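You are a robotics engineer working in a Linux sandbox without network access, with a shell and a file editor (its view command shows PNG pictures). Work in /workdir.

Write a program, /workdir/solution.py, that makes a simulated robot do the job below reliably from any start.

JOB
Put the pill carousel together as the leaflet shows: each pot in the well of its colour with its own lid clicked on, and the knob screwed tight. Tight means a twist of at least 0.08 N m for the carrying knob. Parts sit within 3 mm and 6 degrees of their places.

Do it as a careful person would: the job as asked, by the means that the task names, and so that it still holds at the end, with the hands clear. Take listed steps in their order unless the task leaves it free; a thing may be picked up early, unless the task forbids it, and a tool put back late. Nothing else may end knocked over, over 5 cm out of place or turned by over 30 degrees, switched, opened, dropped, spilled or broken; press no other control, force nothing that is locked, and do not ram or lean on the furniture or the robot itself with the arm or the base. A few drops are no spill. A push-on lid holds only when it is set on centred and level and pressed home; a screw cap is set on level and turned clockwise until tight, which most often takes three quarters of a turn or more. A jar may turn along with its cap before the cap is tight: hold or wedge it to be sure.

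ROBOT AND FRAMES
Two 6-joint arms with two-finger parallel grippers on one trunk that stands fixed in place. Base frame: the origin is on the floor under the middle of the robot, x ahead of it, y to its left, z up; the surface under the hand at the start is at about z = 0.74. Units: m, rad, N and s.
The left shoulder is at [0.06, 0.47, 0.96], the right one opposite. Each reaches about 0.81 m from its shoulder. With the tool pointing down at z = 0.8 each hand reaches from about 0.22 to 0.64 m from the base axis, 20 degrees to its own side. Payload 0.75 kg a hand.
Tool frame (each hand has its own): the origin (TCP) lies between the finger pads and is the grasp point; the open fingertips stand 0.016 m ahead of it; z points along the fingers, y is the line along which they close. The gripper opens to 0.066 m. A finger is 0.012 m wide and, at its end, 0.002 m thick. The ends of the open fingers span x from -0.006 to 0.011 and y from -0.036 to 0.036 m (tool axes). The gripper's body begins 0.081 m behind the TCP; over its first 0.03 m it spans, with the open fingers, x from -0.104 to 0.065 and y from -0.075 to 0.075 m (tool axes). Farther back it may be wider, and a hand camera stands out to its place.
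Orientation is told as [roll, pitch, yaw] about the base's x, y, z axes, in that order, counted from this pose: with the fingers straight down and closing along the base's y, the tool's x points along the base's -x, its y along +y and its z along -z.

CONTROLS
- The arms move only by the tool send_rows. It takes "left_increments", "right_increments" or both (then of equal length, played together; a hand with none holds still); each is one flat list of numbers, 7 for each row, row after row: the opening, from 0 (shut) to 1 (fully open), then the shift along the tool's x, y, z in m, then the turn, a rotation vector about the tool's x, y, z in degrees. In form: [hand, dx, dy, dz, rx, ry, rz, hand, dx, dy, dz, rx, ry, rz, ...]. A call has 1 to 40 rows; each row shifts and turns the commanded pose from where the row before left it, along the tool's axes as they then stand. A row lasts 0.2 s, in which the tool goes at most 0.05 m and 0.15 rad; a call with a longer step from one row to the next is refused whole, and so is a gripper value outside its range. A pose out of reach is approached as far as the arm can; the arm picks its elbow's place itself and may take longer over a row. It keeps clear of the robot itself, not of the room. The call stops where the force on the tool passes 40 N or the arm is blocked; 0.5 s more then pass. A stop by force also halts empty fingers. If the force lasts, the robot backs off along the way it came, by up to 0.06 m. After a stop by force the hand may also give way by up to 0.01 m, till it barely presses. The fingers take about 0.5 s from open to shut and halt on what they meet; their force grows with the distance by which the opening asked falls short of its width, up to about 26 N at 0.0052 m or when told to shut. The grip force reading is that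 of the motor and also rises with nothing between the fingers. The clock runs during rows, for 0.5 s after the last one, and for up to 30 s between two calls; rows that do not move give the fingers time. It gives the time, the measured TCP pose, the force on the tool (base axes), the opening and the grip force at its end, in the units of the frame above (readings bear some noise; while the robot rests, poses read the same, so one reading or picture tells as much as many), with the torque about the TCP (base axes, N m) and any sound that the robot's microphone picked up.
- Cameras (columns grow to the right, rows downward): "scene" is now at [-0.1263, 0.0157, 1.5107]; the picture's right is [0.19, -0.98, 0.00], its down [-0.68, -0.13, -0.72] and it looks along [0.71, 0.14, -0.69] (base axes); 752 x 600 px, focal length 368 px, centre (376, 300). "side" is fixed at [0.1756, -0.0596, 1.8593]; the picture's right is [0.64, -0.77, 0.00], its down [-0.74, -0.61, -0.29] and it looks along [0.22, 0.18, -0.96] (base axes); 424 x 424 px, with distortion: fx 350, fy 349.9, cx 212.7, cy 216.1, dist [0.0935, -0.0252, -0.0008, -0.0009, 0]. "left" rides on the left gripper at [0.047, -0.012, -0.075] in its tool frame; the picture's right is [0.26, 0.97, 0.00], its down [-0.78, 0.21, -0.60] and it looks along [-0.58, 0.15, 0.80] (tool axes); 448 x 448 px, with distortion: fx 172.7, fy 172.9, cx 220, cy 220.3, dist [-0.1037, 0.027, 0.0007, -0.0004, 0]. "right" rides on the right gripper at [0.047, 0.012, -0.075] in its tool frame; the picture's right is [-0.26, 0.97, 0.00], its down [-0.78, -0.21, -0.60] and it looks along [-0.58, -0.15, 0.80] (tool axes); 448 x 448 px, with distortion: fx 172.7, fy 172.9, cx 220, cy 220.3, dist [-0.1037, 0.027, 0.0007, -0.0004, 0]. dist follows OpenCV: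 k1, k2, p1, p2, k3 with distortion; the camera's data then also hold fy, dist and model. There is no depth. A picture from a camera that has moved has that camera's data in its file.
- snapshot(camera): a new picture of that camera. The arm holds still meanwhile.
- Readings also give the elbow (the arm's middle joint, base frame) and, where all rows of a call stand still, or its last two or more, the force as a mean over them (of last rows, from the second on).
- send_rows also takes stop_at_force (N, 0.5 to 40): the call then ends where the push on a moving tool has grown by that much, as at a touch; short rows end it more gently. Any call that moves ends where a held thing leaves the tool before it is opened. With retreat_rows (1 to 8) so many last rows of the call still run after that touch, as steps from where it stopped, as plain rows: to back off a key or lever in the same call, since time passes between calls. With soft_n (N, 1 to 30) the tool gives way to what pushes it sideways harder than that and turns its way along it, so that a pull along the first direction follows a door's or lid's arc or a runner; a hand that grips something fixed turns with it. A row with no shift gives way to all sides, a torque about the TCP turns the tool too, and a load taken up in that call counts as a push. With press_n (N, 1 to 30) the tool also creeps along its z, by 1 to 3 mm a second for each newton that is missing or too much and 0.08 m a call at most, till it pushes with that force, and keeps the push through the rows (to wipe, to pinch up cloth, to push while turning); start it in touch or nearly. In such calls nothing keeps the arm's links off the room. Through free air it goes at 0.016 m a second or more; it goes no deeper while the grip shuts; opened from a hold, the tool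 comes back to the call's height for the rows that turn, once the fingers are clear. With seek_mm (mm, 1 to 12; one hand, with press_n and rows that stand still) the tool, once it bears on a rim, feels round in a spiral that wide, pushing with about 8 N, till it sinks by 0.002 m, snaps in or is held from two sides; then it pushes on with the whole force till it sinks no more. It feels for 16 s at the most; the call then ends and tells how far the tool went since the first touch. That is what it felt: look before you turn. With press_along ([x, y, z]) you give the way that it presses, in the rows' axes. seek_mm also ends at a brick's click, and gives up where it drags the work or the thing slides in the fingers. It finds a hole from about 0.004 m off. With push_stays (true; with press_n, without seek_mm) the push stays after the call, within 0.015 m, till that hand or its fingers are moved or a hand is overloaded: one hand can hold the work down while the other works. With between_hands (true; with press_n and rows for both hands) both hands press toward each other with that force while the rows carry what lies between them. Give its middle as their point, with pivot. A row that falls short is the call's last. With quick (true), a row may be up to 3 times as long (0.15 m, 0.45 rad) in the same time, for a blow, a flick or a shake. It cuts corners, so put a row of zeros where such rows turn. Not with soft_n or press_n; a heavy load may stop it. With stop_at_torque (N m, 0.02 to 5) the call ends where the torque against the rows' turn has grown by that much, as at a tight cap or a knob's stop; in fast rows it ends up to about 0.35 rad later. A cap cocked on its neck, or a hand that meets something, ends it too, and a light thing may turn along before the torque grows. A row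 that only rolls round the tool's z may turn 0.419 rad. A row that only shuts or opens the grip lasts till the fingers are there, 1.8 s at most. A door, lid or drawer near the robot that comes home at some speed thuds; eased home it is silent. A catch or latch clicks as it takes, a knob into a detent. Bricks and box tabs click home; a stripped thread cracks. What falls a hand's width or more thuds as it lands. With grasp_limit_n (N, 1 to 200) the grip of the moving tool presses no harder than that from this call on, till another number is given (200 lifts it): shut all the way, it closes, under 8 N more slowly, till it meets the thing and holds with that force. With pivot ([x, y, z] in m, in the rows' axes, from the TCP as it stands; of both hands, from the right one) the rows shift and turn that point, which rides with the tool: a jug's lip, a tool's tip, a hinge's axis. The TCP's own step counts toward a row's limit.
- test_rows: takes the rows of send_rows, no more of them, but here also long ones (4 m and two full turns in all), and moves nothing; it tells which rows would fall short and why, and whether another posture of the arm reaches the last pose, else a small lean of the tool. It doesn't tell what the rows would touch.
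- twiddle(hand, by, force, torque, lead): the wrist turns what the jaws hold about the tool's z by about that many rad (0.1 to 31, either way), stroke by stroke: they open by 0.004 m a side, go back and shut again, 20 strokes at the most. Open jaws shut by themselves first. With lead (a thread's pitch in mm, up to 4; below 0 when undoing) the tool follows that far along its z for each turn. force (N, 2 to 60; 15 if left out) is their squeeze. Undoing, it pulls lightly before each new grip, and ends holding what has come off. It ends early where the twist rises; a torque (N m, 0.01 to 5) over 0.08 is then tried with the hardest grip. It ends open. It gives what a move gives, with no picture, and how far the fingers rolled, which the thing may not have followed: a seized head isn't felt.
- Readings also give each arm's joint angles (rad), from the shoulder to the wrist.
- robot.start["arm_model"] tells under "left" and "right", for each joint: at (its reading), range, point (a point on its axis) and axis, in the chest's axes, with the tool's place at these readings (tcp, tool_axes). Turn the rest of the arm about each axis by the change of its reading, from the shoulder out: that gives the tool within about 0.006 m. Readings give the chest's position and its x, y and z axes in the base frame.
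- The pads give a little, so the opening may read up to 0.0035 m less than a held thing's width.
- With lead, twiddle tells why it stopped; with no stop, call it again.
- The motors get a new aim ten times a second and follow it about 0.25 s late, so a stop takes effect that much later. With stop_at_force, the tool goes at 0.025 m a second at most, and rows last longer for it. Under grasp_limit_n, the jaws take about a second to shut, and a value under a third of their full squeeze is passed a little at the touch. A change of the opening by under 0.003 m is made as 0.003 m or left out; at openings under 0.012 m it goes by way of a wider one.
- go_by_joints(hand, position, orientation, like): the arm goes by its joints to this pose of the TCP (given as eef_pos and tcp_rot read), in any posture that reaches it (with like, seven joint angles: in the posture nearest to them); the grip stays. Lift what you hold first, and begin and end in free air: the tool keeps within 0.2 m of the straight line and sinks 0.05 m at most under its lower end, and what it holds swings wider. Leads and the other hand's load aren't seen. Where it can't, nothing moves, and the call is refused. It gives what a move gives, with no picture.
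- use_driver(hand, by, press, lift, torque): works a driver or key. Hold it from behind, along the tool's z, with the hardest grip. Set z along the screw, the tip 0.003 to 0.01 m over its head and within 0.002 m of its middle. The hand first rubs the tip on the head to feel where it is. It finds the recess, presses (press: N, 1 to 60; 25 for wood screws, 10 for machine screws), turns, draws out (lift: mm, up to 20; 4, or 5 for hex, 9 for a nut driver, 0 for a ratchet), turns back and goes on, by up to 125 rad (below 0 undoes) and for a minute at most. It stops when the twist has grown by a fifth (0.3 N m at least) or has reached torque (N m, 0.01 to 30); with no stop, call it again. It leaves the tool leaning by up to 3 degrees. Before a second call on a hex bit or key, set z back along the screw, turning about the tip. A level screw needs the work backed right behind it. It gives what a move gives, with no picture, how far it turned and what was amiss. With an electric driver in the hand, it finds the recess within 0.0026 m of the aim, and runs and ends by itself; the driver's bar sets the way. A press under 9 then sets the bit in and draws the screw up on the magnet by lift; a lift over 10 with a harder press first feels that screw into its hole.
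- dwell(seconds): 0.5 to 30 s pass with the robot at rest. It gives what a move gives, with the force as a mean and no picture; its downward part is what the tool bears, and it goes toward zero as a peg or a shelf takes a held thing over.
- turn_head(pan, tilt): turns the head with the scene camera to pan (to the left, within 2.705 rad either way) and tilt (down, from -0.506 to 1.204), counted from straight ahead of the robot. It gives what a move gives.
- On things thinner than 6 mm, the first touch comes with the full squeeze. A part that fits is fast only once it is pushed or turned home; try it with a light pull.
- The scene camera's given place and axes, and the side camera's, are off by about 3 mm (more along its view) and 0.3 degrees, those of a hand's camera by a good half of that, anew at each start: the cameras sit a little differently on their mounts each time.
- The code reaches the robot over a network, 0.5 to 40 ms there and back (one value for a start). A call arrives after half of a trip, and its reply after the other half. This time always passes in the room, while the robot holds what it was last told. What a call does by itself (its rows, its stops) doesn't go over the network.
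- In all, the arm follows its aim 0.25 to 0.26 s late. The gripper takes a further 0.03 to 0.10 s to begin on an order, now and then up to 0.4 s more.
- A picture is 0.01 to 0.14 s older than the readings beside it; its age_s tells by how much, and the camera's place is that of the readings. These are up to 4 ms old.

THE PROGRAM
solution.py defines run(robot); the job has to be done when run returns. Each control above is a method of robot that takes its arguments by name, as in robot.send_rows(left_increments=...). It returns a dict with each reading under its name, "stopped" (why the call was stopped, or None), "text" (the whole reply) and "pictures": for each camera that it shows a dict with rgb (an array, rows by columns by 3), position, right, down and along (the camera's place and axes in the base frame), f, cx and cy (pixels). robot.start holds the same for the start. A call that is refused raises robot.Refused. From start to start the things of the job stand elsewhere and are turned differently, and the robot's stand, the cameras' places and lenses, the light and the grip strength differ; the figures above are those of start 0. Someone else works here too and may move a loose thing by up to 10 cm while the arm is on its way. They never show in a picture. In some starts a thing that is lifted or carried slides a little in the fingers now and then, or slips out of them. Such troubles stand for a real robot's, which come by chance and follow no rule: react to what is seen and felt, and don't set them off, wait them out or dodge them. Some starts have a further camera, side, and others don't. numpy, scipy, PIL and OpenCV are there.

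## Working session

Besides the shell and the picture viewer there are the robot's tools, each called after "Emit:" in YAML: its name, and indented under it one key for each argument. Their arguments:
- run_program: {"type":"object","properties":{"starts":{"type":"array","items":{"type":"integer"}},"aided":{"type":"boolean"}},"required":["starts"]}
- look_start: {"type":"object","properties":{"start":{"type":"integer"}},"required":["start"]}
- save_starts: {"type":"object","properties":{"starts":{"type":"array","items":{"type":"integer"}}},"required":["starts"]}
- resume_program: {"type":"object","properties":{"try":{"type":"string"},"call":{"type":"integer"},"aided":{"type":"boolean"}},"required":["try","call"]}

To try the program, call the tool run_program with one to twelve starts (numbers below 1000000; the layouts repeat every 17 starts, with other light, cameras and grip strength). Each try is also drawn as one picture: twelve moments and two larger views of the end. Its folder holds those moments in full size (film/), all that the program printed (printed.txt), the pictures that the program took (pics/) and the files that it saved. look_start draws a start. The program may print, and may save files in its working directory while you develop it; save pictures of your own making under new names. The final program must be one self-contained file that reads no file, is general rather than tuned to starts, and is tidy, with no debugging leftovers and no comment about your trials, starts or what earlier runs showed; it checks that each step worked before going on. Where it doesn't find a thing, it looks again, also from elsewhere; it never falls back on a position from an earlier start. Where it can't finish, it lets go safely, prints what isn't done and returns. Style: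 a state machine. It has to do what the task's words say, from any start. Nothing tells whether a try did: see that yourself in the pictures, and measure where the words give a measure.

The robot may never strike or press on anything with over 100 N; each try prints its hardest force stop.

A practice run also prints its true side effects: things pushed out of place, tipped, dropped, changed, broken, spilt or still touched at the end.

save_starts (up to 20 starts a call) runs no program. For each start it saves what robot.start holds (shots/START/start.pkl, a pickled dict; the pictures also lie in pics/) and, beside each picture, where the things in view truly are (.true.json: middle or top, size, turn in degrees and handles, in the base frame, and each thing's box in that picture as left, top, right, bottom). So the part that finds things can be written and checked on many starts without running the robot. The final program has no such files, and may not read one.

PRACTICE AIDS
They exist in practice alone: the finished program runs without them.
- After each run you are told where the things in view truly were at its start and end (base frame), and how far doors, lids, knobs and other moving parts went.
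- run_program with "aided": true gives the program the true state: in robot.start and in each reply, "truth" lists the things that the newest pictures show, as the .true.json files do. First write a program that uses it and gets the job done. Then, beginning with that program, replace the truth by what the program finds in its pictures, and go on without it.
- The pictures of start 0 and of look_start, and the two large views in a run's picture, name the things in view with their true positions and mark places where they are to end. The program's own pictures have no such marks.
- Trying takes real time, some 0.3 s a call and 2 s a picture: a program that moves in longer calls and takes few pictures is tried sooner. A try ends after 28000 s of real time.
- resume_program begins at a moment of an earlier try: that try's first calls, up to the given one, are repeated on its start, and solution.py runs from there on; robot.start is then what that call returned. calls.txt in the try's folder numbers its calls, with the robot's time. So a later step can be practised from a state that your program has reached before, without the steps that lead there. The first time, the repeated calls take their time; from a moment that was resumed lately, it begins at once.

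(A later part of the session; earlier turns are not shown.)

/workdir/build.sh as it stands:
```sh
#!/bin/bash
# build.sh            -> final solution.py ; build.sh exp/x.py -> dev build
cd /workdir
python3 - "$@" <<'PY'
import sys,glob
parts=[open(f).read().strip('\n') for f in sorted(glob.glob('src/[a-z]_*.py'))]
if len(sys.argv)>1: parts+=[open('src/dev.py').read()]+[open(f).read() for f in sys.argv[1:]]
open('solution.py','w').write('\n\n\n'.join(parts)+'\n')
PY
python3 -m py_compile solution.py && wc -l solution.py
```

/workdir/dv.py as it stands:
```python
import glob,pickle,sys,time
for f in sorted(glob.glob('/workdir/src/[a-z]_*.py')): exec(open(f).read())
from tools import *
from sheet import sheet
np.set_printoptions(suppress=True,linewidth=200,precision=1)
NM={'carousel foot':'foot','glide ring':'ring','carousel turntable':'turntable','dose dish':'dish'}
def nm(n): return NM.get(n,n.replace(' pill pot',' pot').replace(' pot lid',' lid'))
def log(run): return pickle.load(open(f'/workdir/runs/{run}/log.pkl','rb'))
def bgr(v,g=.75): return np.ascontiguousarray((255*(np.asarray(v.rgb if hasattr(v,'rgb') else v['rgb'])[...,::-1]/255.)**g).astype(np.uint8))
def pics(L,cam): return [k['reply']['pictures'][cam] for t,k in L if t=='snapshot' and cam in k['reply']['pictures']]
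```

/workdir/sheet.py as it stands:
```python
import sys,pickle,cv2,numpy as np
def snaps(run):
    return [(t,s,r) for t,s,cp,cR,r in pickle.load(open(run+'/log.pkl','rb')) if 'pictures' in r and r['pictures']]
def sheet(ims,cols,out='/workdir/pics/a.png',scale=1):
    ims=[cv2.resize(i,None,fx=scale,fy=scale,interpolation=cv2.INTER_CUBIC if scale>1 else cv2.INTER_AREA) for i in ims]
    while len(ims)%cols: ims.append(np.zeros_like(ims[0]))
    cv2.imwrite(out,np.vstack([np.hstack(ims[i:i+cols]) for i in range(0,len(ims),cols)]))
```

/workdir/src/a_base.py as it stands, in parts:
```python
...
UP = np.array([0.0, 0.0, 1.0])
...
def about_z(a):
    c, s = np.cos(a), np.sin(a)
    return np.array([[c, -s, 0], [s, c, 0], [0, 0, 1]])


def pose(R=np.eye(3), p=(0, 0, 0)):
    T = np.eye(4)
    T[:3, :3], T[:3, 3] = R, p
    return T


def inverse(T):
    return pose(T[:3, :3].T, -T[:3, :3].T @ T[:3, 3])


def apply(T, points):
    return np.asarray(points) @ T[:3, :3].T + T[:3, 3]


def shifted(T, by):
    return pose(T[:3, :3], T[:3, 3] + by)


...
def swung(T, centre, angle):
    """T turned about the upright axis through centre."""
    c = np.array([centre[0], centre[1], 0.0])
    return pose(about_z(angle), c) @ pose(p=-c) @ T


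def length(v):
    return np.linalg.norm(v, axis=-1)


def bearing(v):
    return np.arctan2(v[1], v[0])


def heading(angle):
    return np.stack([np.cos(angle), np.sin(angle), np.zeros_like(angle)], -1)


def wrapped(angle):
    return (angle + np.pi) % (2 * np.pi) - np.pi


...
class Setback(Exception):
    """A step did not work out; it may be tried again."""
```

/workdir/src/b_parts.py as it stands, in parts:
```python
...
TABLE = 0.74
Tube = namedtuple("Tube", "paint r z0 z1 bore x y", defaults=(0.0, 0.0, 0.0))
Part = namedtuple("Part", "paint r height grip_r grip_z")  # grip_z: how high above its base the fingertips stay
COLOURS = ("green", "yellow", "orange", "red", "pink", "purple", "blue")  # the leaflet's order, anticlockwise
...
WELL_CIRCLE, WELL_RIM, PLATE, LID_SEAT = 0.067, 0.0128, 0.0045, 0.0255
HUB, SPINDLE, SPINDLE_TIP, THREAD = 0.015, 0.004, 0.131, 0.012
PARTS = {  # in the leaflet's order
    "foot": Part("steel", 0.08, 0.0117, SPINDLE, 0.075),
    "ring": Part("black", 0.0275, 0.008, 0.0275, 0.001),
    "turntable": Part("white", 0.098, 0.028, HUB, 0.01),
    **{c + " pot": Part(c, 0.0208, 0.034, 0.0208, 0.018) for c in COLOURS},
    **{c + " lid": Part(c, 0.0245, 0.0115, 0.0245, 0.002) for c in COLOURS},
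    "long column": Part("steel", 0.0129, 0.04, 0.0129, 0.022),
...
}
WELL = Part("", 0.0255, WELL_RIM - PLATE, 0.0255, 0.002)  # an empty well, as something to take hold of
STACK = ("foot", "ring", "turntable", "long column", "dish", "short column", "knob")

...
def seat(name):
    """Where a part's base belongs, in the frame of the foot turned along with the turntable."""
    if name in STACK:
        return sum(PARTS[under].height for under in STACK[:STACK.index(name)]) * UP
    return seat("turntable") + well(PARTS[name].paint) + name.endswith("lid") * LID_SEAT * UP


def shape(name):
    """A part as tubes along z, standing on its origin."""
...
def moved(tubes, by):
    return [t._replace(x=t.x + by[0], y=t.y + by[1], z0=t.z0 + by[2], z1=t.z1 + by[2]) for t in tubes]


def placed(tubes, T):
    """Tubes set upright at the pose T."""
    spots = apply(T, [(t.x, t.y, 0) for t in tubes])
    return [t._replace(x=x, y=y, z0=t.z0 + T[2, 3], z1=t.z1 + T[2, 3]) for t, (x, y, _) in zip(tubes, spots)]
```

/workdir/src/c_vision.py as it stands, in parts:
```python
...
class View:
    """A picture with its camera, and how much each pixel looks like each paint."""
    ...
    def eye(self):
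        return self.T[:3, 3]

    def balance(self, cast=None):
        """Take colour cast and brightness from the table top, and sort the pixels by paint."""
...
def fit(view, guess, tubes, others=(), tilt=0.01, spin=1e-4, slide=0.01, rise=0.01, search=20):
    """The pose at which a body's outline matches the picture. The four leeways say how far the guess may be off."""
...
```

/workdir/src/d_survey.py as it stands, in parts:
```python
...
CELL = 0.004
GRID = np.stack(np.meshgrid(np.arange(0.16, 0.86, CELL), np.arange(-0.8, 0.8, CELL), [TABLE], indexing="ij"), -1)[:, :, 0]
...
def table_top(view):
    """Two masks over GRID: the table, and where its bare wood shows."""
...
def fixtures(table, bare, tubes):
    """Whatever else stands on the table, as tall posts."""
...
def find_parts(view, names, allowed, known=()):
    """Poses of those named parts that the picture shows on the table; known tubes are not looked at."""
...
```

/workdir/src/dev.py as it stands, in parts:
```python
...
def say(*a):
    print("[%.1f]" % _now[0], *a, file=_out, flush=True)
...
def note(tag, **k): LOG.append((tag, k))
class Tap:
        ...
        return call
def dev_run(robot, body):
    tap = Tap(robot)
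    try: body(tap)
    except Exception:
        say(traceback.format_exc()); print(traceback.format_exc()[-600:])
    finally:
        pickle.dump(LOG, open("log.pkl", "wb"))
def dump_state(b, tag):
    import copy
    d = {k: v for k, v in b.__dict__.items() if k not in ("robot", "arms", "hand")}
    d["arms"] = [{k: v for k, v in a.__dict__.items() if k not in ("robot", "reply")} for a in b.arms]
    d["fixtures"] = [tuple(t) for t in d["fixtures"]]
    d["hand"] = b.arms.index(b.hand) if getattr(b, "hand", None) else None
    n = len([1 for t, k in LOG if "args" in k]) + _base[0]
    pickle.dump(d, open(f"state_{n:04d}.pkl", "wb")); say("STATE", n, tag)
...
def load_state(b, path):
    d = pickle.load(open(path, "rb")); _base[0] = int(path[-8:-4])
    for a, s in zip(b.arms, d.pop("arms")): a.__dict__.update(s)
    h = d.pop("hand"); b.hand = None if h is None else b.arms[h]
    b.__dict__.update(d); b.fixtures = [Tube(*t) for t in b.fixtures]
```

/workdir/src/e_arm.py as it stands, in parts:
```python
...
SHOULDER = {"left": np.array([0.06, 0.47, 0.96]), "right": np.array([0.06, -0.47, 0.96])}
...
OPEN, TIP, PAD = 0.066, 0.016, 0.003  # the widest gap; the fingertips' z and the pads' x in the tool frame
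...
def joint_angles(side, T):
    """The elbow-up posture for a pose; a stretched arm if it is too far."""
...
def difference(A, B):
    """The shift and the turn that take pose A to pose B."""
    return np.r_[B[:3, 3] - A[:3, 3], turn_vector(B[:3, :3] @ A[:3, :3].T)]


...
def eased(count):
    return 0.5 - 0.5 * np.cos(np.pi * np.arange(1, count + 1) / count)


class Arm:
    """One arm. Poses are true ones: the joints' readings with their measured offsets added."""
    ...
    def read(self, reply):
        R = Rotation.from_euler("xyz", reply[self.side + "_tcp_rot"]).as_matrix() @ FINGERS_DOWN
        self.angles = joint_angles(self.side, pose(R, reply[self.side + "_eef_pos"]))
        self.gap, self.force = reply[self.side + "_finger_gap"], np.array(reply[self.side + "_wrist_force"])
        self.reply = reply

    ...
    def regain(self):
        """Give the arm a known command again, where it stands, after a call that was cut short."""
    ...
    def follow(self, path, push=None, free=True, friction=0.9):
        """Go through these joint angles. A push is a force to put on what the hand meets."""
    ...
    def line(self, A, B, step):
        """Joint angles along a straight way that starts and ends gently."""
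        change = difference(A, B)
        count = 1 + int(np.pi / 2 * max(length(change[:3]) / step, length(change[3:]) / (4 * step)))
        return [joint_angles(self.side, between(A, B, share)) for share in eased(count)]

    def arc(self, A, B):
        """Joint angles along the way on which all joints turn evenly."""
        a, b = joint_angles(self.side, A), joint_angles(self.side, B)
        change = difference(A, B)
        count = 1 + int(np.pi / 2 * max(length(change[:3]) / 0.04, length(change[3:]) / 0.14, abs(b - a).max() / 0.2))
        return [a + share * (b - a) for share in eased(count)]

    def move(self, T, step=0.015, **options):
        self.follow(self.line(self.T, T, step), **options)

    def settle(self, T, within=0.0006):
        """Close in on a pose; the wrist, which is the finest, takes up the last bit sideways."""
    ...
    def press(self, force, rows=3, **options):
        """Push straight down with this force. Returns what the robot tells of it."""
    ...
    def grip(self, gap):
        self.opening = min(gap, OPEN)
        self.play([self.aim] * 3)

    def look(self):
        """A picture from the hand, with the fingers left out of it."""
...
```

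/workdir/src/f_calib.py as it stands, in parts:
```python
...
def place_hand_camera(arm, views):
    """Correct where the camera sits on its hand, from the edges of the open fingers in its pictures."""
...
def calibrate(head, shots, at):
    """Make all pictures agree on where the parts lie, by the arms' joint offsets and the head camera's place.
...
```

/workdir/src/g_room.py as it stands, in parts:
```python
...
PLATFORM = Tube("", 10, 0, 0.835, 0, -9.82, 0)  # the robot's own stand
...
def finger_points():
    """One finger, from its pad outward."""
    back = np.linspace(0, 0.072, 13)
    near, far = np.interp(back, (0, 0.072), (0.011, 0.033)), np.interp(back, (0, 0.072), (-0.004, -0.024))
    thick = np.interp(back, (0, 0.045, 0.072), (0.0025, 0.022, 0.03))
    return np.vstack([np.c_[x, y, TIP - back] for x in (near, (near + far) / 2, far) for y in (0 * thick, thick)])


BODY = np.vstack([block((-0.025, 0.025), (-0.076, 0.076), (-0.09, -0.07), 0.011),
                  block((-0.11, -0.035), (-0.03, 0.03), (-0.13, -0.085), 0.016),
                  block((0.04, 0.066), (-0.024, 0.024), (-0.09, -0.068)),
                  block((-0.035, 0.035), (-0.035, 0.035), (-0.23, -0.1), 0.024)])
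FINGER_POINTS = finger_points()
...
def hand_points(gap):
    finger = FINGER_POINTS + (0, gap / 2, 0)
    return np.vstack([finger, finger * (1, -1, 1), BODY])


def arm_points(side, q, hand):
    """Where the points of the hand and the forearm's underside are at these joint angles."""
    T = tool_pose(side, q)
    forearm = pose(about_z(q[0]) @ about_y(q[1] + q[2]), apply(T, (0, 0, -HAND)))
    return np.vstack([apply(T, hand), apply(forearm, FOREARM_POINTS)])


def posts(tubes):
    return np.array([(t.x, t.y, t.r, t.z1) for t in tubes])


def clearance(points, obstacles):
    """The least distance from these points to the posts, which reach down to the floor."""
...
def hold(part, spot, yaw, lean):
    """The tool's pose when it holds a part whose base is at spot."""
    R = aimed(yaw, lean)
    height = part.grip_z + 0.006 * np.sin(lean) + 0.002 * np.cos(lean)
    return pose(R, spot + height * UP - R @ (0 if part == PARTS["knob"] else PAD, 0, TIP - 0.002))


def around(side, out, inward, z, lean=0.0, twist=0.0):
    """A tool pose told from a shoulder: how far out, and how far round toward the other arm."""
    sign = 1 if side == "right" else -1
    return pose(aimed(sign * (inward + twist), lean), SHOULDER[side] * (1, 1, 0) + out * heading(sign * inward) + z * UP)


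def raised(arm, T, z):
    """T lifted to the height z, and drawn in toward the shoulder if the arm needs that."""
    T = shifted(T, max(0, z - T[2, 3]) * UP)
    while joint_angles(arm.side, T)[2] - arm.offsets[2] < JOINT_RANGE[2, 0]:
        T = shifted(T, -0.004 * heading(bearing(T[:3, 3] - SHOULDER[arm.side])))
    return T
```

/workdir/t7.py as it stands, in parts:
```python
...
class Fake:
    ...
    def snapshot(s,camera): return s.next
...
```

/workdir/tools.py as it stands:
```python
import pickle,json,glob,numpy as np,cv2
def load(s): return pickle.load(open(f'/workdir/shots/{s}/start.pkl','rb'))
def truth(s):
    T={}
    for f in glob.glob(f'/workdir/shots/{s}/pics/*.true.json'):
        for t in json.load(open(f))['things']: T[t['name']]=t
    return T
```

```bash
cd /workdir && cat > src/h_bench.py <<'E'
# ---------------------------------------------------------------- what is on the table, and the ways to reach it

LEANS = np.arange(0, 0.95, 0.1)
TWISTS = np.arange(-1.5, 1.55, 0.15)
Stance = namedtuple("Stance", "cost arm yaw lean")


def best(stances):
    return min(filter(None, stances), key=lambda s: s.cost, default=None)


def wide(part):
    """The gap with which the fingers come down round a part."""
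    return min(OPEN, 2 * part.grip_r + 0.018)


def narrow(part):
    """The gap with which they leave it among its neighbours."""
    return min(OPEN, 2 * part.grip_r + 0.007)


class Layout:
    """The loose parts' poses, the parts fitted so far, and planning among them."""

    def __init__(self, arms):
        self.arms = arms
        self.at, self.fitted, self.fixtures, self.table = {}, ["foot"], [], None

    @property
    def centre(self):
        return self.at["foot"][:3, 3]

    def carousel(self):
        return [t for name in self.fitted for t in moved(shape(name), seat(name))]

    def tubes(self, but=()):
        return [t for name, T in self.at.items() if name not in but
                for t in placed(self.carousel() if name == "foot" else shape(name), T)]

    def obstacles(self, but=()):
        return posts(self.tubes(but) + self.fixtures + [PLATFORM])

    def stance(self, arm, part, spot, lean, obstacles, yaw=None, gap=None):
        """The best way for an arm to hold a part at spot with this lean, if there is one."""
        ahead, hand, found = bearing(spot - SHOULDER[arm.side]), hand_points(gap or wide(part)), None
        for twist in sorted(TWISTS, key=abs) if yaw is None else [wrapped(yaw - ahead)]:
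            cost = 0.5 * twist ** 2 + 2 * (lean - 0.2) ** 2
            if found and found.cost < cost:
                break
            T = hold(part, spot, ahead + twist, lean)
            if not arm.reaches(T):
                continue
            q = joint_angles(arm.side, T)
            points = arm_points(arm.side, q, hand)
            room = min(clearance(points, obstacles), points[2 * len(FINGER_POINTS):, 2].min() - TABLE)
            if room > 0.0015:
                cost += (0.004 / room) ** 2 + (0.15 / q[4]) ** 2 + (0.25 / q[2]) ** 2
                found = best([found, Stance(cost, arm, ahead + twist, lean)])
        return found

    def to_pick(self, arm, name, lean):
        return self.stance(arm, PARTS[name], self.at[name][:3, 3], lean, self.obstacles(but=[name]))

    def at_well(self, arm, part, offset, lean, angle=0.0):
        """The stance at a place on the turntable, facing the spindle, were it turned on by angle."""
        T = swung(self.at["foot"], self.centre, angle)
        others = [t for t in placed(self.carousel(), T) if length((t.x, t.y) - apply(T, offset)[:2]) > 0.001]
        obstacles = posts(others + self.tubes(but=["foot"]) + self.fixtures + [PLATFORM])
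        spot = apply(T, offset)
        stance = self.stance(arm, part, spot, lean, obstacles, bearing(self.centre - spot), narrow(part))
        if stance and arm.reaches(hold(part, spot + 0.045 * UP, stance.yaw, lean)):
            return stance

    def facing(self, arm, name):
        """By how much the turntable has to turn to have this part's well toward the arm."""
        return wrapped(bearing(SHOULDER[arm.side] - self.centre) - bearing(self.at["foot"][:3, :3] @ seat(name)))

    def to_fit(self, arm, name, lean):
        """The stance for fitting a part, if need be after the turntable is turned."""
        if name not in STACK:
            return self.at_well(arm, PARTS[name], seat(name), lean, self.facing(arm, name))
        if name != "knob" or lean == 0:
            return self.stance(arm, PARTS[name], self.centre + (SPINDLE_TIP + 0.015) * UP, lean, self.obstacles(but=[name]))

    def direct(self, name):
        """The best stance for picking a part up so that it can be fitted in the same grip."""
        ways = []
        for arm, lean in itertools.product(self.arms, LEANS):
            pick = self.to_pick(arm, name, lean)
            put = pick and self.to_fit(arm, name, lean)
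            ways.append(put and pick._replace(cost=pick.cost + put.cost))
        return best(ways)

    def to_park(self, arm, name, lean, keep_off=()):
        """A free spot on the table that this arm can set the part on and from which it can be fitted, with the stance."""
        part, was = PARTS[name], self.at.get(name)
        obstacles = posts(self.tubes(but=[name]) + self.fixtures + [PLATFORM])
        taken = np.vstack([obstacles, posts([Tube("", 0.11, 0, 0, 0, *self.centre[:2]), *keep_off])])
        margin = int((part.r + 0.02) / CELL)
        inside = cv2.erode(np.uint8(self.table), np.ones((2 * margin + 1,) * 2, np.uint8), borderValue=0) > 0
        spots = GRID[::3, ::3][inside[::3, ::3]]
        room = (length(spots[:, None, :2] - taken[:, :2]) - taken[:, 2]).min(1) - part.r
        out = length((spots - SHOULDER[arm.side])[:, :2])
        cost = (0.012 / np.maximum(room, 1e-3)) ** 2 + 3 * length(spots - self.centre) + 10 * np.maximum(out - 0.58, 0)
        found = None
        for k in [k for k in np.argsort(cost) if room[k] > 0.012 and out[k] < 0.75][:400]:
            stance = self.stance(arm, part, spots[k], lean, obstacles)
            self.at[name] = pose(p=spots[k])
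            if stance and (keep_off or self.direct(name)):
                found = spots[k], stance
                break
        self.at.pop(name, None)
        if was is not None:
            self.at[name] = was
        return found

    def foot_place(self):
        """Where the foot should stand so that both arms can work at it, and the parts that are in its way."""
        spots = np.vstack([self.centre, GRID[::2, ::2][self.table[::2, ::2]]])
        left, right = (length((spots - SHOULDER[side])[:, :2]) for side in SHOULDER)
        fixed = posts(self.fixtures + [PLATFORM])
        room = (length(spots[:, None, :2] - fixed[:, :2]) - fixed[:, 2]).min(1)
        fine = (left < 0.578) & (right < 0.72) & (room > 0.14) & (spots[:, 0] > GRID[self.table][:, 0].min() + 0.11)
        if not fine.any():
            raise Setback("there is no place for the foot that both arms reach")
        spots, ways = spots[fine], spots[fine] - self.centre
        cost = 4 * length(ways) + 0.3 * (length(ways) > 0) + 20 * np.maximum(right[fine] - 0.68, 0)
        cost += 40 * np.maximum(left[fine] - 0.568, 0) * (length(ways) > 0)
        blocks = {}
        for name in self.at.keys() - {"foot"}:
            p, r = self.at[name][:3, 3], PARTS[name].r
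            along = np.clip(ways @ (p - self.centre) / (length(ways) ** 2 + 1e-12), 0, 1)
            blocks[name] = (along > 0) & (length(self.centre + along[:, None] * ways - p) < PARTS["foot"].r + r + 0.008)
            if name not in ("ring", "turntable") and "turntable" not in self.fitted:
                blocks[name] |= length(spots - p) < PARTS["turntable"].r + r + 0.008
            cost += blocks[name] * (3 if name == "turntable" else 1)
        k = cost.argmin()
        return spots[k], [name for name in PARTS if name in blocks and blocks[name][k]]
E
cat > t13.py <<'E'
exec(open('/workdir/dv.py').read())
class A:
    def __init__(s,side): s.side=side; s.offsets=np.zeros(6)
    reaches=Arm.reaches
    def __repr__(s): return s.side[0].upper()
LAY=pickle.load(open('layouts.pkl','rb'))
for s,(F,fx,bare) in LAY.items():
    if len(sys.argv)>1 and str(s) not in sys.argv[1:]: continue
    t0=time.time();b=Layout([A('left'),A('right')]);b.at=dict(F);b.fixtures=[Tube(*t) for t in fx]
    b.table=cv2.fillConvexPoly(np.zeros(bare.shape,np.uint8),cv2.convexHull(cv2.findNonZero(np.uint8(bare))),1)>0
    spot,blk=b.foot_place();out=f'{s}: drag {length(spot-b.centre):.2f} R{length((spot-SHOULDER["right"])[:2]):.2f} '
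    def relay(n,keep=()):
        picks=sorted(filter(None,(b.to_pick(a,n,l) for a in b.arms for l in LEANS)),key=lambda s:s.cost)
        for p in picks:
            f=b.to_park(p.arm,n,p.lean,keep)
            if f: b.at[n]=pose(p=f[0]); return f'[{n} {p.arm}{p.lean:.1f} c{p.cost:.1f} ->({f[0][0]:.2f},{f[0][1]:.2f})] '
        return f'[{n} FAIL {len(picks)}] '
    for n in blk: out+=relay(n,[Tube('',.11,0,0,0,*p[:2]) for p in np.linspace(b.centre,spot,6)])
    b.at['foot']=pose(p=spot)
    for n in list(PARTS)[1:]:
        d=b.direct(n)
        if not d: out+=relay(n); d=b.direct(n)
        out+=f'{d.arm}{d.lean*10:.0f}'+(f'(c{d.cost:.1f}) ' if d.cost>2 else ' ') if d else f'NO:{n} '
        b.at.pop(n);b.fitted.append(n)
    print(out,'%.0fs'%(time.time()-t0),flush=True)
E
python3 t13.py
```

```text
0: drag 0.15 R0.68 [green lid L0.3 c0.2 ->(0.45,0.30)] [pink lid L0.2 c0.1 ->(0.62,0.33)] [long column L0.2 c0.1 ->(0.52,0.32)] L2 L2 R2 R3 R3 [red pot L0.6 c5.7 ->(0.34,0.20)] L3 R3 R3 R3 L2 R6(c2.3) L5(c2.9) R6(c2.3) L5(c2.8) R6(c2.3) R6(c2.3) L2 L1 L1 L0  2s
1: drag 0.08 R0.68 L2 L2 L2 R4 R5 R3 R3 R3 R3 R2 R6(c2.3) R6(c2.3) R6(c2.3) R6(c2.3) R6(c2.3) R6(c2.3) L2 L1 L1 [knob R0.1 c0.1 ->(0.29,0.05)] L0  1s
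2: drag 0.12 R0.64 [ring L0.2 c0.1 ->(0.28,-0.06)] L2 L2 R2 R3 R4 R3 R3 R3 R3 R2 R6(c2.5) R6(c2.4) R6(c2.4) R6(c2.5) R6(c2.4) R6(c2.4) L5(c3.5) L1 L2 L0  1s
3: drag 0.15 R0.60 [ring R0.2 c0.1 ->(0.38,-0.21)] [dish L0.1 c0.1 ->(0.36,0.21)] R2 L2 R2 R3 R3 R5 R3 R3 R3 R3 R5(c2.8) R5(c2.8) R5(c2.8) R5(c2.6) R5(c2.7) R5(c2.7) R2 L1 L0 L0  1s
4: drag 0.00 R0.63 R5 L2 R1 R3 R3 R3 R3 R3 R3 R1 R6(c2.4) R6(c2.5) R6(c2.8) R6(c2.7) R6(c2.6) R6(c2.4) L4 L0 L1 L0  1s
5: drag 0.14 R0.68 [long column L0.2 c0.1 ->(0.42,0.33)] L1 L2 R2 R3 L3 [red pot R0.8 c1.0 ->(0.28,-0.01)] R3 L3 R3 R4 R2 R6(c2.3) R6(c2.1) R6(c2.3) R6(c2.3) R6(c2.3) R6(c2.3) L1 L1 L0 L0  1s
6: drag 0.05 R0.71 L2 L2 R3 R3 R4 R5 R3 R3 R3 R3 R6(c2.3) R6(c2.2) R6(c2.2) R6(c2.2) R6(c2.2) R6(c2.2) L2 L1 L0 [knob L0.5 c1.4 ->(0.35,0.24)] L0  1s
7: drag 0.00 R0.63 L2 L2 R2 R2 R3 R6 R4 R3 R2 L3 R6(c2.5) R6(c2.5) R6(c2.7) R6(c2.4) R6(c2.5) R6(c2.5) L2 L3 L1 L0  1s
8: drag 0.13 R0.65 [ring L0.1 c0.1 ->(0.30,-0.04)] [long column L0.2 c0.1 ->(0.45,0.22)] L2 L2 R2 R3 R3 L3 R4 R4 R6 R3 R6(c2.4) R6(c2.4) R6(c2.2) R6(c2.4) R6(c2.4) R6(c2.3) L2 L1 L1 [knob R0.1 c0.1 ->(0.32,-0.06)] L0  1sTraceback (most recent call last):
  File "/workdir/t13.py", line 21, in <module>
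    d=b.direct(n)
  File "<string>", line 89, in direct
  File "<string>", line 62, in to_pick
KeyError: 'pink lid'
```

```bash
cd /workdir && sed -i 's/Part(c, 0.0245, 0.0115, 0.0245, 0.002)/Part(c, 0.0245, 0.0115, 0.0245, 0.0035)/' src/b_parts.py && sed -i 's/2 \* part.grip_r + 0.007/2 * part.grip_r + 0.005/' src/h_bench.py && sed -i 's/(0.011, 0.033)), np.interp(back, (0, 0.072), (-0.004, -0.024))/(0.01, 0.033)), np.interp(back, (0, 0.072), (-0.003, -0.024))/' src/g_room.py && sed -i 's/    for n in list(PARTS)\[1:\]:/    for n in list(PARTS)[1:]:\n        if n not in b.at: b.fitted.append(n); continue/' t13.py && python3 t13.py
```

```text
0: drag 0.15 R0.68 [green lid L0.3 c0.2 ->(0.45,0.30)] [pink lid L0.2 c0.1 ->(0.62,0.33)] [long column L0.2 c0.1 ->(0.52,0.32)] L1 L2 R2 R3 R4 [red pot L0.6 c5.5 ->(0.34,0.20)] L3 R3 R3 R3 L2 R4 L4 R5 L4 L4 R5 L2 L1 L1 L0  1s
1: drag 0.08 R0.68 L2 L2 L2 R4 R5 R3 R3 R3 R3 R2 L5 R5 R5 R5 R4 R5 L2 L1 L1 [knob R0.1 c0.1 ->(0.29,0.05)] L0  1s
2: drag 0.12 R0.64 [ring L0.2 c0.1 ->(0.28,-0.06)] L2 L2 R2 R3 R4 R3 R3 R3 R3 R2 R4 R4 R5 R4 R5 R5 L5(c3.5) L1 L2 L0  1s
3: drag 0.15 R0.60 [ring R0.2 c0.1 ->(0.38,-0.21)] [dish L0.1 c0.1 ->(0.36,0.21)] R2 L2 R2 R3 R3 R5 R3 R3 R3 R2 R5 R5 R5 R4 R5 R5 R2 L1 L0 L0  1s
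4: drag 0.00 R0.63 R5 L2 R1 R3 R3 R3 R3 R3 R3 R1 R5 R4 R5(c2.1) R5(c2.1) R5 R5 L4 L0 L1 L0  1s
5: drag 0.14 R0.68 [long column L0.2 c0.1 ->(0.42,0.33)] L1 L2 R2 R3 L3 [red pot R0.8 c1.0 ->(0.28,-0.01)] R3 L3 R4 R4 R2 R4 R5 R5 R4 R4 R5 L1 L1 L0 L0  1s
6: drag 0.05 R0.71 L2 L2 R3 R3 R4 R5 R4 R3 R3 R3 R4 R5 R4 R4 R4 R5 L2 L1 L0 [knob L0.5 c1.4 ->(0.35,0.24)] L0  1s
7: drag 0.00 R0.63 L2 L2 R2 R3 R3 R6 R4 R3 R3 R1 R5 R4 R5(c2.0) R4 R5 R4 L2 L3 L1 L0  1s
8: drag 0.13 R0.65 [ring L0.1 c0.1 ->(0.30,-0.04)] [long column L0.2 c0.1 ->(0.45,0.22)] L2 L2 R2 R3 R3 L3 R4 R4 R6 R3 R5 R5 R5 R4 R5 R5 L2 L1 L1 [knob R0.1 c0.1 ->(0.32,-0.06)] L0  1s
9: drag 0.00 R0.70 L2 L2 R2 R3 R4 R3 R3 R3 R3 R3 L4 R4 R5 R5 R5 L2 L1 L1 [knob R0.2 c0.1 ->(0.34,-0.01)] L0  1s
10: drag 0.06 R0.68 [short column L0.2 c0.2 ->(0.59,0.26)] L1 L1 R2 R3 R3 L3 R3 R3 R3 R4 R5 R4 R5(c3.0) L4 R4 R5(c2.4) L1 L0 L2 L0  1s
11: drag 0.11 R0.64 [ring L0.2 c0.1 ->(0.28,-0.03)] L2 L2 R2 R5 R3 R3 R3 R3 R3 R2 R5 R4 R4 R5 R5 R5 L1 L2 L2 [knob R0.1 c0.1 ->(0.27,0.03)] L0  1s
12: drag 0.18 R0.52 [red pot R0.2 c0.1 ->(0.57,-0.19)] L2 L2 R1 [yellow pot R0.5 c0.3 ->(0.51,-0.10)] R3 R2 R3 R3 R3 R3 R1 R4(c2.0) R4 R4 R4 R4 R4 L1 L2 L1 R0  1s
13: drag 0.11 R0.68 [ring L0.2 c0.1 ->(0.30,0.17)] L1 L2 R2 [yellow pot R0.7 c0.8 ->(0.46,-0.12)] R3 L3 L3 [pink pot R0.7 c0.7 ->(0.46,-0.12)] R3 R3 R3 R2 R4 L4 R5 R4 R5 R5 L2 L2 L0 L0  1s
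14: drag 0.11 R0.68 [ring L0.2 c0.1 ->(0.39,0.23)] L2 L2 R2 R3 R3 R3 R3 R4 R4 R2 R4 R4 R5 R4 R4 R5 L2 L1 L0 [knob R0.4 c0.3 ->(0.29,0.05)] L0  1s
15: drag 0.08 R0.64 L2 L2 R1 [yellow pot R0.8 c1.0 ->(0.27,0.06)] R3 R3 R3 R3 R3 R4 R1 R5 R4 R5 L4 R5 R5 L2 L1 L1 L0  1s
16: drag 0.02 R0.60 L1 L2 R2 R3 R5 L4 R3 R3 R3 R2 R4 R4 R5 R4 R4 R4(c2.5) L3 L1 L3 L0(c3.7)  1s
```

```bash
cd /workdir && cat > src/i_hands.py <<'E'
# ---------------------------------------------------------------- what a hand can do

PARK = (0.24, -0.5, 1.03)
SURVEY_POSES = ((0.54, 0.35, 0.92, 0.45, 0), (0.44, 0.5, 0.92, 0.1, 0.8), (0.42, 0.7, 0.92, 0, -0.7),
                (0.56, 0.85, 0.93, 0.35, -0.4), (0.52, 1.05, 0.93, 0, 0.3))


class Bench(Layout):
    """One hand works at a time, while the other is parked."""

    def __init__(self, robot):
        super().__init__([Arm(robot, side) for side in SHOULDER])
        self.robot, self.hand = robot, None
        self.held, self.in_hand = None, None
        self.head_error = np.eye(4)

    # -- getting about

    def cross(self, arm, goal):
        """Up, across as low as is safe, and down."""
        obstacles, points, start = self.obstacles(), hand_points(max(arm.gap, arm.opening)), arm.T
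        if self.held and arm is self.hand:
            rim = PARTS[self.held].r * heading(np.arange(0, 2 * np.pi, 0.008 / PARTS[self.held].r))
            points = np.vstack([points, apply(self.in_hand, np.vstack([rim, rim * 0.7, rim * 0.35]))])
        for z in np.arange(min(start[2, 3], goal[2, 3]), 1.1, 0.01):
            A, B = raised(arm, start, z), raised(arm, goal, z)
            a, b = joint_angles(arm.side, A), joint_angles(arm.side, B)
            way = (arm_points(arm.side, q, points) for q in np.linspace(a, b, 3 + int(abs(b - a).max() / 0.03)))
            if all(p[:, 2].min() > TABLE + 0.025 and clearance(p, obstacles) > 0.014 for p in way):
                break
        arm.follow(arm.line(start, A, 0.025) + arm.arc(A, B) + arm.line(B, goal, 0.025))

    def park(self, arm):
        T = around(arm.side, *PARK)
        if length(arm.T[:3, 3] - T[:3, 3]) > 0.05:
            self.cross(arm, T)

    def travel(self, arm, goal):
        for other in self.arms:
            if other is not arm:
                self.park(other)
        self.hand = arm
        self.cross(arm, goal)

    # -- looking

    def survey(self):
        for arm in self.arms:
            self.park(arm)
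        self.robot.turn_head(pan=0.0, tilt=0.9)
        view = View(self.robot.snapshot(camera="scene")["pictures"]["scene"]).balance()
        view.T = self.head_error @ view.T
        self.table, bare = table_top(view)
        self.at = find_parts(view, list(PARTS), self.table)
        self.fixtures = fixtures(self.table, bare, self.tubes())
        return view

    def measure_arms(self, head):
        shots, given = [], head.T
        for arm in self.arms:
            for where in SURVEY_POSES:
                self.travel(arm, around(arm.side, *where))
                shots.append((arm, arm.angles, arm.look()))
            views = [view for owner, _, view in shots if owner is arm]
            arm.cast = np.median([view.cast for view in views], 0)
            place_hand_camera(arm, views)
        calibrate(head, shots, self.at)
        self.head_error = head.T @ inverse(given) @ self.head_error

    def bodies(self, but):
        """Everything else that may hide a part, as poses with tubes."""
        near = [(T, self.carousel() if name == "foot" else shape(name)) for name, T in self.at.items()
                if name != but and length(T[:3, 3] - self.hand.T[:3, 3]) < 0.25]
        return near + ([(self.hand.T @ self.in_hand, shape(self.held))] if self.held not in (None, but) else [])

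    def locate(self, view, name, search=24):
        """Correct a part's place from a hand's picture."""
        tubes = self.carousel() if name == "foot" else shape(name)
        spin = 0.1 if any(t.x for t in tubes) else 1e-4
        found = fit(view, self.at[name], tubes, self.bodies(name), tilt=0.003, spin=spin, slide=0.02, rise=0.002, search=search)
        note("locate", name=name, guess=self.at[name], T=found.T, tubes=[tuple(t) for t in tubes], cam=view.T, others=[(T, [tuple(t) for t in ts]) for T, ts in self.bodies(name)], side=self.hand.side, gap=self.hand.gap)
        say("locate", name, "q %.2f" % found.quality, difference(self.at[name], found.T) * 1e3, "z %.4f" % found.T[2, 3])
        if found.quality < 0.45:
            raise Setback(f"the {name} is not where it was")
        self.at[name] = pose(about_z(bearing(found.T[:2, 0])), found.T[:3, 3])

    def check_hold(self, view):
        """Correct how the held part sits in the fingers from the hand's picture."""
        arm = self.hand
        found = fit(view, arm.T @ self.in_hand, shape(self.held), tilt=1e-4, spin=0.05, slide=0.004, rise=0.001, search=8)
        note("hold", name=self.held, guess=arm.T @ self.in_hand, T=found.T, cam=view.T, tool=arm.T, side=arm.side, gap=arm.gap)
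        say("in hand", self.held, "q %.2f" % found.quality, difference(self.in_hand, inverse(arm.T) @ found.T)[:3] * 1e3, "at", (inverse(arm.T) @ found.T)[:3, 3] * 1e3, "gap", arm.gap, truth_of(self.held))
        if found.quality > 0.45:
            self.in_hand = inverse(arm.T) @ found.T

    # -- taking and leaving

    def close_on(self, stance, name, part, offset=(0, 0, 0), gap=None):
        """Grip a loose part, or a part of the carousel at an offset from the foot."""
        arm, rise = stance.arm, part.height - part.grip_z

        def grip_pose():
            return hold(part, apply(self.at[name], offset), stance.yaw, stance.lean)

        arm.opening = gap or wide(part)
        self.travel(arm, raised(arm, grip_pose(), grip_pose()[2, 3] + rise + 0.028))
        self.locate(arm.look(), name)
        T = grip_pose()
        above = raised(arm, T, T[2, 3] + rise + 0.004)
        arm.move(above)
        arm.settle(above, 0.0012)
        arm.move(T, 0.012)
        arm.settle(T, 0.0012)
        say("grasp miss", difference(arm.T, T) * 1e3)
        arm.grip(0)
        say("gap", arm.gap, 2 * part.grip_r)
        if not -0.005 < arm.gap - 2 * part.grip_r < 0.003:
            raise Setback(f"the fingers did not close on the {name}")

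    def pick(self, stance, name):
        arm = stance.arm
        self.close_on(stance, name, PARTS[name])
        self.held, self.in_hand = name, inverse(arm.T) @ self.at.pop(name)
        self.in_hand[1, 3] = 0
        arm.move(raised(arm, arm.T, arm.T[2, 3] + 0.025))
        self.check_hold(arm.look())

    def tool_for(self, spot, yaw):
        """The tool's pose that has the held part upright with its base at spot."""
        T = pose(p=spot) @ inverse(self.in_hand)
        return swung(T, spot, yaw - bearing(T[:2, 1]) + np.pi / 2)

    def base(self, T=None):
        """Where the held part's base is."""
        return ((self.hand.T if T is None else T) @ self.in_hand)[:3, 3]

    def let_go(self, gap, rise):
        self.hand.grip(gap)
        self.held = None
        self.hand.move(raised(self.hand, self.hand.T, self.hand.T[2, 3] + rise), 0.02)

    def set_down(self, spot, yaw):
        arm, name, T = self.hand, self.held, self.tool_for(spot, yaw)
        self.travel(arm, raised(arm, T, T[2, 3] + 0.02))
        arm.move(shifted(T, -0.001 * UP), 0.012, free=False)
        say("set down", difference(arm.T, T) * 1e3)
        self.at[name] = pose(about_z(bearing((arm.T @ self.in_hand)[:2, 0])), np.r_[self.base()[:2], TABLE])
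        self.let_go(wide(PARTS[name]), PARTS[name].height + 0.02)

    # -- the carousel

    def drag_foot(self, stance, spot):
        """The foot is too heavy to lift: pull it along by its spindle."""
        arm, way = stance.arm, spot - self.centre
        self.close_on(stance, "foot", GRIPS["spindle"], gap=0.04)
        yaw = stance.yaw + bearing(spot - SHOULDER[arm.side]) - bearing(self.centre - SHOULDER[arm.side])
        arm.move(hold(GRIPS["spindle"], spot, yaw, stance.lean), 0.008, push=5 * UP + 3 * way / length(way))
        arm.regain()
        self.at["foot"] = pose(self.at["foot"][:3, :3], np.r_[apply(arm.T, (PAD, 0, TIP))[:2], TABLE])
        self.let_go(0.04, SPINDLE_TIP - GRIPS["spindle"].grip_z + 0.02)
        self.locate(arm.look(), "foot")

    def dial(self, stance, part, offset, angle):
        """Turn the turntable by what stands at one of its wells."""
        arm = stance.arm
        self.close_on(stance, "foot", part, offset, narrow(part) + 0.002)
        shares = eased(2 + int(abs(angle) / 0.09))
        arm.follow([joint_angles(arm.side, swung(arm.T, self.centre, share * angle)) for share in shares], free=False)
        self.at["foot"] = swung(self.at["foot"], self.centre, angle)
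        self.let_go(narrow(part), 0.045)

    def thread_on(self, name, yaw):
        """Feel the held part's hole onto the spindle's tip."""
        arm = self.hand
        self.travel(arm, self.tool_for(self.centre + (SPINDLE_TIP + 0.015) * UP, yaw))
        view = arm.look()
        self.check_hold(view)
        if name != "turntable":
            self.locate(view, "foot")
        tip = self.centre + SPINDLE_TIP * UP
        arm.move(self.tool_for(tip + 0.004 * UP, yaw), 0.008)
        arm.settle(self.tool_for(tip + 0.004 * UP, yaw))
        say("hover", (self.base() - tip) @ about_z(yaw) * 1e3)
        arm.press(3, seek_mm=5)
        say("sought", (self.base(arm.pressed) - tip) @ about_z(yaw) * 1e3, (self.base() - tip) @ about_z(yaw) * 1e3, truth_of(name), truth_of("foot"))
        return tip[2] - self.base()[2]

    def slide_down(self, name):
        """Lower a threaded-on part as far as the spindle leaves room for the hand, and let it go."""
        arm, part = self.hand, PARTS[name]
        obstacles = posts(placed(self.carousel(), self.at["foot"]))
        T, left = arm.T, self.base()[2] - self.centre[2] - seat(name)[2]
        while left > 0 and arm.reaches(shifted(T, -0.002 * UP)) and clearance(apply(T, BODY), obstacles) > 0.004:
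            T, left = shifted(T, -0.002 * UP), left - 0.002
        arm.move(T, 0.012, free=False)
        say("released above seat", self.base()[2] - self.centre[2] - seat(name)[2], difference(arm.T, T) * 1e3, arm.force)
        if name == "turntable":
            self.at["foot"] = pose(about_z(bearing((arm.T @ self.in_hand)[:2, 0])), self.centre)
        self.let_go(min(OPEN, 2 * part.grip_r + 0.012), self.centre[2] + SPINDLE_TIP + 0.015 - self.base()[2])

    def over_well(self, name, height):
        """Bring the held pot or lid to just this height above its place. Returns that place and the hand's yaw."""
        arm, spot = self.hand, apply(self.at["foot"], seat(name))
        self.travel(arm, self.tool_for(spot + 0.042 * UP, bearing(self.centre - spot)))
        view = arm.look()
        self.check_hold(view)
        self.locate(view, "foot")
        spot = apply(self.at["foot"], seat(name))
        yaw = bearing(self.centre - spot)
        arm.move(self.tool_for(spot + height * UP, yaw), 0.012)
        arm.settle(self.tool_for(spot + height * UP, yaw))
        say("hover", (self.base() - spot) @ about_z(yaw) * 1e3)
        return spot, yaw

    def seat_pot(self, name):
        arm = self.hand
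        spot, yaw = self.over_well(name, WELL_RIM - PLATE + 0.003)
        arm.move(self.tool_for(spot - 0.001 * UP, yaw), 0.005, free=False)
        say("down", (self.base() - spot) @ about_z(yaw) * 1e3, arm.force)
        if self.base()[2] - spot[2] > 0.004:
            arm.look()
            arm.press(3, seek_mm=4)
            say("sought", (self.base() - spot) @ about_z(yaw) * 1e3)
        if self.base()[2] - spot[2] > 0.004:
            raise Setback(f"the {name} did not go into its well")
        self.let_go(narrow(PARTS[name]), 0.045)

    def click_lid(self, name):
        arm = self.hand
        spot, yaw = self.over_well(name, 0.0115)
        arm.move(self.tool_for(spot - 0.001 * UP, yaw), 0.005, free=False)
        say("down", (self.base() - spot) @ about_z(yaw) * 1e3, arm.force)
        arm.look()
        told = arm.press(15, seek_mm=3)
        say("pressed", (self.base(arm.pressed) - spot) @ about_z(yaw) * 1e3, (self.base() - spot) @ about_z(yaw) * 1e3)
        self.let_go(narrow(PARTS[name]), 0.045)

    def screw_knob(self):
        arm = self.hand
        for _ in range(3):
            z = arm.T[2, 3]
            arm.read(self.robot.twiddle(hand=arm.side, by=12.0, force=20, torque=0.15, lead=1.25))
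            say("twiddled", (arm.T[2, 3] - z) * 1e3, arm.gap, (self.base() - self.centre) * 1e3)
            arm.look()
        arm.opening = arm.gap
        arm.regain()
        self.let_go(wide(PARTS["knob"]), 0.04)
E
python3 - <<'E'
s=open('/workdir/src/b_parts.py').read()
s=s.replace('''WELL = Part("", 0.0255, WELL_RIM - PLATE, 0.0255, 0.002)  # an empty well, as something to take hold of
''','''GRIPS = {  # what else the fingers take hold of
    "spindle": Part("steel", SPINDLE, SPINDLE_TIP, SPINDLE, 0.075),
    "well": Part("white", 0.0255, WELL_RIM - PLATE, 0.0255, 0.002),
}
''')
open('/workdir/src/b_parts.py','w').write(s)
s=open('/workdir/src/h_bench.py').read()
s=s.replace('''    def direct(self, name):''','''    def to_dial(self, angle):
        """The way to turn the turntable by angle or by most of it: the stance, what is gripped, where, and how far."""
        for share in np.arange(1, 0.1, -0.15):
            ways = {}
            for colour, arm, lean in itertools.product(COLOURS, self.arms, LEANS):
                top = next((name for name in (colour + " lid", colour + " pot") if name in self.fitted), None)
                part, offset = PARTS[top] if top else GRIPS["well"], seat(top or colour + " pot")
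                stances = list(itertools.takewhile(bool, (self.at_well(arm, part, offset, lean, k * share * angle)
                                                          for k in (0, 1, 0.5))))
                if len(stances) == 3:
                    ways[sum(s.cost for s in stances)] = stances[0], part, offset, share * angle
            if ways:
                return ways[min(ways)]
        raise Setback("no hand can turn the turntable")

    def to_drag(self, spot):
        obstacles = self.obstacles(but=["foot"])
        return best(self.stance(arm, GRIPS["spindle"], spot, lean, obstacles)
                    and self.stance(arm, GRIPS["spindle"], self.centre, lean, obstacles)
                    for arm, lean in itertools.product(self.arms, LEANS))

    def direct(self, name):''')
open('/workdir/src/h_bench.py','w').write(s)
s=open('/workdir/src/dev.py').read()
s=s.replace('''def dev_run(robot, body):
    tap = Tap(robot)''','''_tap = [None]
def truth_of(name):
    n = {"foot": "carousel foot", "ring": "glide ring", "turntable": "carousel turntable", "dish": "dose dish"}.get(name, name.replace(" pot", " pill pot").replace(" lid", " pot lid"))
    t = _tap[0].truth.get(n)
    return "T%s/%s/%s" % (t["centre"], t["tilt"], t["yaw"]) if t else ""
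def dev_run(robot, body):
    tap = _tap[0] = Tap(robot)''')
open('/workdir/src/dev.py','w').write(s)
E
cat > exp/e2.py <<'E'
def relay(b, name, keep=()):
    for p in sorted(filter(None, (b.to_pick(a, name, l) for a in b.arms for l in LEANS)), key=lambda s: s.cost):
        f = b.to_park(p.arm, name, p.lean, keep)
        if f:
            say("=== relay", name, p.arm.side, p.lean, f[0]); b.pick(p, name); b.set_down(f[0], f[1].yaw); return
def body(robot):
    b = Bench(robot)
    if RESUME: load_state(b, RESUME)
    else:
        for a in b.arms: a.regain()
        head = b.survey(); say("found", len(b.at), "fixtures", len(b.fixtures)); b.measure_arms(head); dump_state(b, "calibrated")
        spot, blk = b.foot_place()
        for n in blk: relay(b, n, [Tube('', .11, 0, 0, 0, *p[:2]) for p in np.linspace(b.centre, spot, 6)])
        if length(spot - b.centre) > .002: say("=== drag", spot); b.drag_foot(b.to_drag(spot), spot); say(b.centre, truth_of("foot"))
    for name in list(PARTS)[len(b.fitted):]:
        dump_state(b, name)
        s = b.direct(name)
        if not s: relay(b, name); s = b.direct(name)
        if name not in STACK:
            for _ in range(4):
                now, ideal = b.at_well(s.arm, PARTS[name], seat(name), s.lean), b.to_fit(s.arm, name, s.lean)
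                if now and now.cost < ideal.cost + .5: break
                way = b.to_dial(b.facing(s.arm, name) + .35 * 1); say("=== dial", way[0].arm.side, way[0].lean, way[1].paint, way[3]); b.dial(*way); b.locate(b.hand.look(), "foot")
        say("=== ", name, s.arm.side, "lean %.1f" % s.lean)
        b.pick(s, name)
        if name in STACK:
            for _ in range(3):
                sunk = b.thread_on(name, b.to_fit(s.arm, name, s.lean).yaw)
                if sunk > .004 or name == "knob": break
            else: return
            b.screw_knob() if name == "knob" else b.slide_down(name)
        elif name.endswith("pot"): b.seat_pot(name)
        else: b.click_lid(name)
        b.fitted.append(name); b.locate(b.hand.look(), "foot"); say("fitted", name, truth_of(name), truth_of("foot"))
    for a in b.arms: b.park(a)
RESUME = None
def run(robot): dev_run(robot, body)
E
./build.sh exp/e2.py
```

```text
1327 solution.py
```

Emit:
run_program:
  starts: [9,7]
  aided: true

```text
start 9: the program ran to its end; ended at 967 s after 557 calls; force stops 0; side effects: none; picture: runs/011_start9/film.png
truly, at the start (base frame, m): carousel foot middle [0.487, 0.081, 0.806], turned 180.0 degrees; glide ring middle [0.332, 0.089, 0.744], turned 49.0 degrees; carousel turntable middle [0.521, 0.376, 0.754], turned -117.0 degrees; red pill pot middle [0.336, -0.146, 0.757], turned 145.0 degrees; orange pill pot middle [0.545, -0.054, 0.757], turned 95.0 degrees; yellow pill pot middle [0.571, -0.149, 0.757], turned -53.0 degrees; green pill pot middle [0.315, -0.443, 0.757], turned 167.0 degrees; blue pill pot middle [0.65, -0.372, 0.757], turned -29.0 degrees; purple pill pot middle [0.578, -0.369, 0.757], turned -89.0 degrees; pink pill pot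 middle [0.424, -0.118, 0.757], turned 43.0 degrees; long column middle [0.302, 0.212, 0.76], turned 58.0 degrees; dose dish middle [0.319, 0.321, 0.747], turned 65.0 degrees; short column middle [0.29, 0.39, 0.746], turned 73.0 degrees; red pot lid middle [0.463, -0.45, 0.746], turned 131.0 degrees; orange pot lid middle [0.5, -0.171, 0.746], turned -96.0 degrees; yellow pot lid middle [0.3, -0.05, 0.746], turned -19.0 degrees
truly, at the end (base frame, m): carousel foot middle [0.464, 0.071, 0.805], turned 172.0 degrees; glide ring middle [0.464, 0.071, 0.76], turned 45.0 degrees; carousel turntable middle [0.464, 0.071, 0.778], turned -169.0 degrees; red pill pot middle [0.451, 0.136, 0.786], turned 18.0 degrees; orange pill pot middle [0.508, 0.121, 0.786], turned -75.0 degrees; green pill pot middle [0.505, 0.018, 0.786], turned -68.0 degrees; blue pill pot middle [0.447, 0.006, 0.786], turned 34.0 degrees; purple pill pot middle [0.403, 0.045, 0.786], turned -78.0 degrees; pink pill pot middle [0.405, 0.101, 0.786], turned -27.0 degrees; long column middle [0.464, 0.071, 0.812], turned 59.0 degrees; dose dish middle [0.464, 0.071, 0.839], turned 49.0 degrees; short column middle [0.464, 0.071, 0.852], turned 47.0 degrees; red pot lid middle [0.451, 0.136, 0.801], turned 11.0 degrees; orange pot lid middle [0.508, 0.121, 0.801], turned 104.0 degrees; yellow pot lid middle [0.531, 0.069, 0.801], turned -135.0 degrees; green pot lid middle [0.505, 0.018, 0.801], turned 111.0 degrees

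start 7: the program ran to its end; ended at 149 s after 72 calls; force stops 1, the hardest at 40 N; side effects: none; picture: runs/011_start7/film.png
truly, at the start (base frame, m): carousel foot middle [0.44, 0.035, 0.806], turned -179.0 degrees; glide ring middle [0.471, 0.204, 0.744], turned -146.0 degrees; carousel turntable middle [0.433, 0.373, 0.754], turned -1.0 degrees; red pill pot middle [0.597, -0.011, 0.757], turned -84.0 degrees; orange pill pot middle [0.471, -0.104, 0.757], turned -57.0 degrees; yellow pill pot middle [0.393, -0.492, 0.757], turned 3.0 degrees; green pill pot middle [0.398, -0.231, 0.757], turned 101.0 degrees; blue pill pot middle [0.42, -0.397, 0.757], turned -175.0 degrees; purple pill pot middle [0.415, -0.328, 0.757], turned -92.0 degrees; pink pill pot middle [0.569, -0.085, 0.757], turned -54.0 degrees; long column middle [0.302, -0.071, 0.76], turned 148.0 degrees; dose dish middle [0.576, 0.163, 0.747], turned 62.0 degrees; short column middle [0.295, 0.345, 0.746], turned -162.0 degrees; red pot lid middle [0.262, -0.297, 0.746], turned 180.0 degrees; orange pot lid middle [0.386, -0.114, 0.746], turned -100.0 degrees; yellow pot lid middle [0.26, 0.162, 0.746], turned 12.0 degrees
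truly, at the end (base frame, m): carousel foot middle [0.44, 0.035, 0.806], turned -179.0 degrees; glide ring middle [0.44, 0.035, 0.76], turned -160.0 degrees; carousel turntable middle [0.44, 0.035, 0.778], turned -36.0 degrees; red pill pot middle [0.597, -0.011, 0.757], turned -84.0 degrees; orange pill pot middle [0.471, -0.104, 0.757], turned -57.0 degrees; yellow pill pot middle [0.393, -0.492, 0.757], turned 3.0 degrees; green pill pot middle [0.398, -0.231, 0.757], turned 101.0 degrees; blue pill pot middle [0.42, -0.397, 0.757], turned -175.0 degrees; purple pill pot middle [0.415, -0.328, 0.757], turned -92.0 degrees; pink pill pot middle [0.569, -0.085, 0.757], turned -54.0 degrees; long column middle [0.302, -0.071, 0.76], turned 148.0 degrees; dose dish middle [0.576, 0.163, 0.747], turned 62.0 degrees; short column middle [0.295, 0.345, 0.746], turned -162.0 degrees; red pot lid middle [0.262, -0.297, 0.746], turned 180.0 degrees; orange pot lid middle [0.386, -0.114, 0.746], turned -100.0 degrees; yellow pot lid middle [0.26, 0.162, 0.746], turned 12.0 degrees
 arm.move(above)
    ~~~~~~~~^^^^^^^
  File "solution.py", line 643, in move
    self.follow(self.line(self.T, T, step), **options)
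    ~~~~~~~~~~~^^^^^^^^^^^^^^^^^^^^^^^^^^^^^^^^^^^^^^^
  File "solution.py", line 625, in follow
    self.play(aims + aims[-1:])
    ~~~~~~~~~^^^^^^^^^^^^^^^^^^
  File "solution.py", line 613, in play
    raise Setback(f"the {self.side} arm was stopped: {why}")
<run_path>.Setback: the left arm was stopped: stopped in row 4 (left hand): the force on the tool passed its limit at 40 N (the readings are from after the stop); the commanded pose is now the measured one
```

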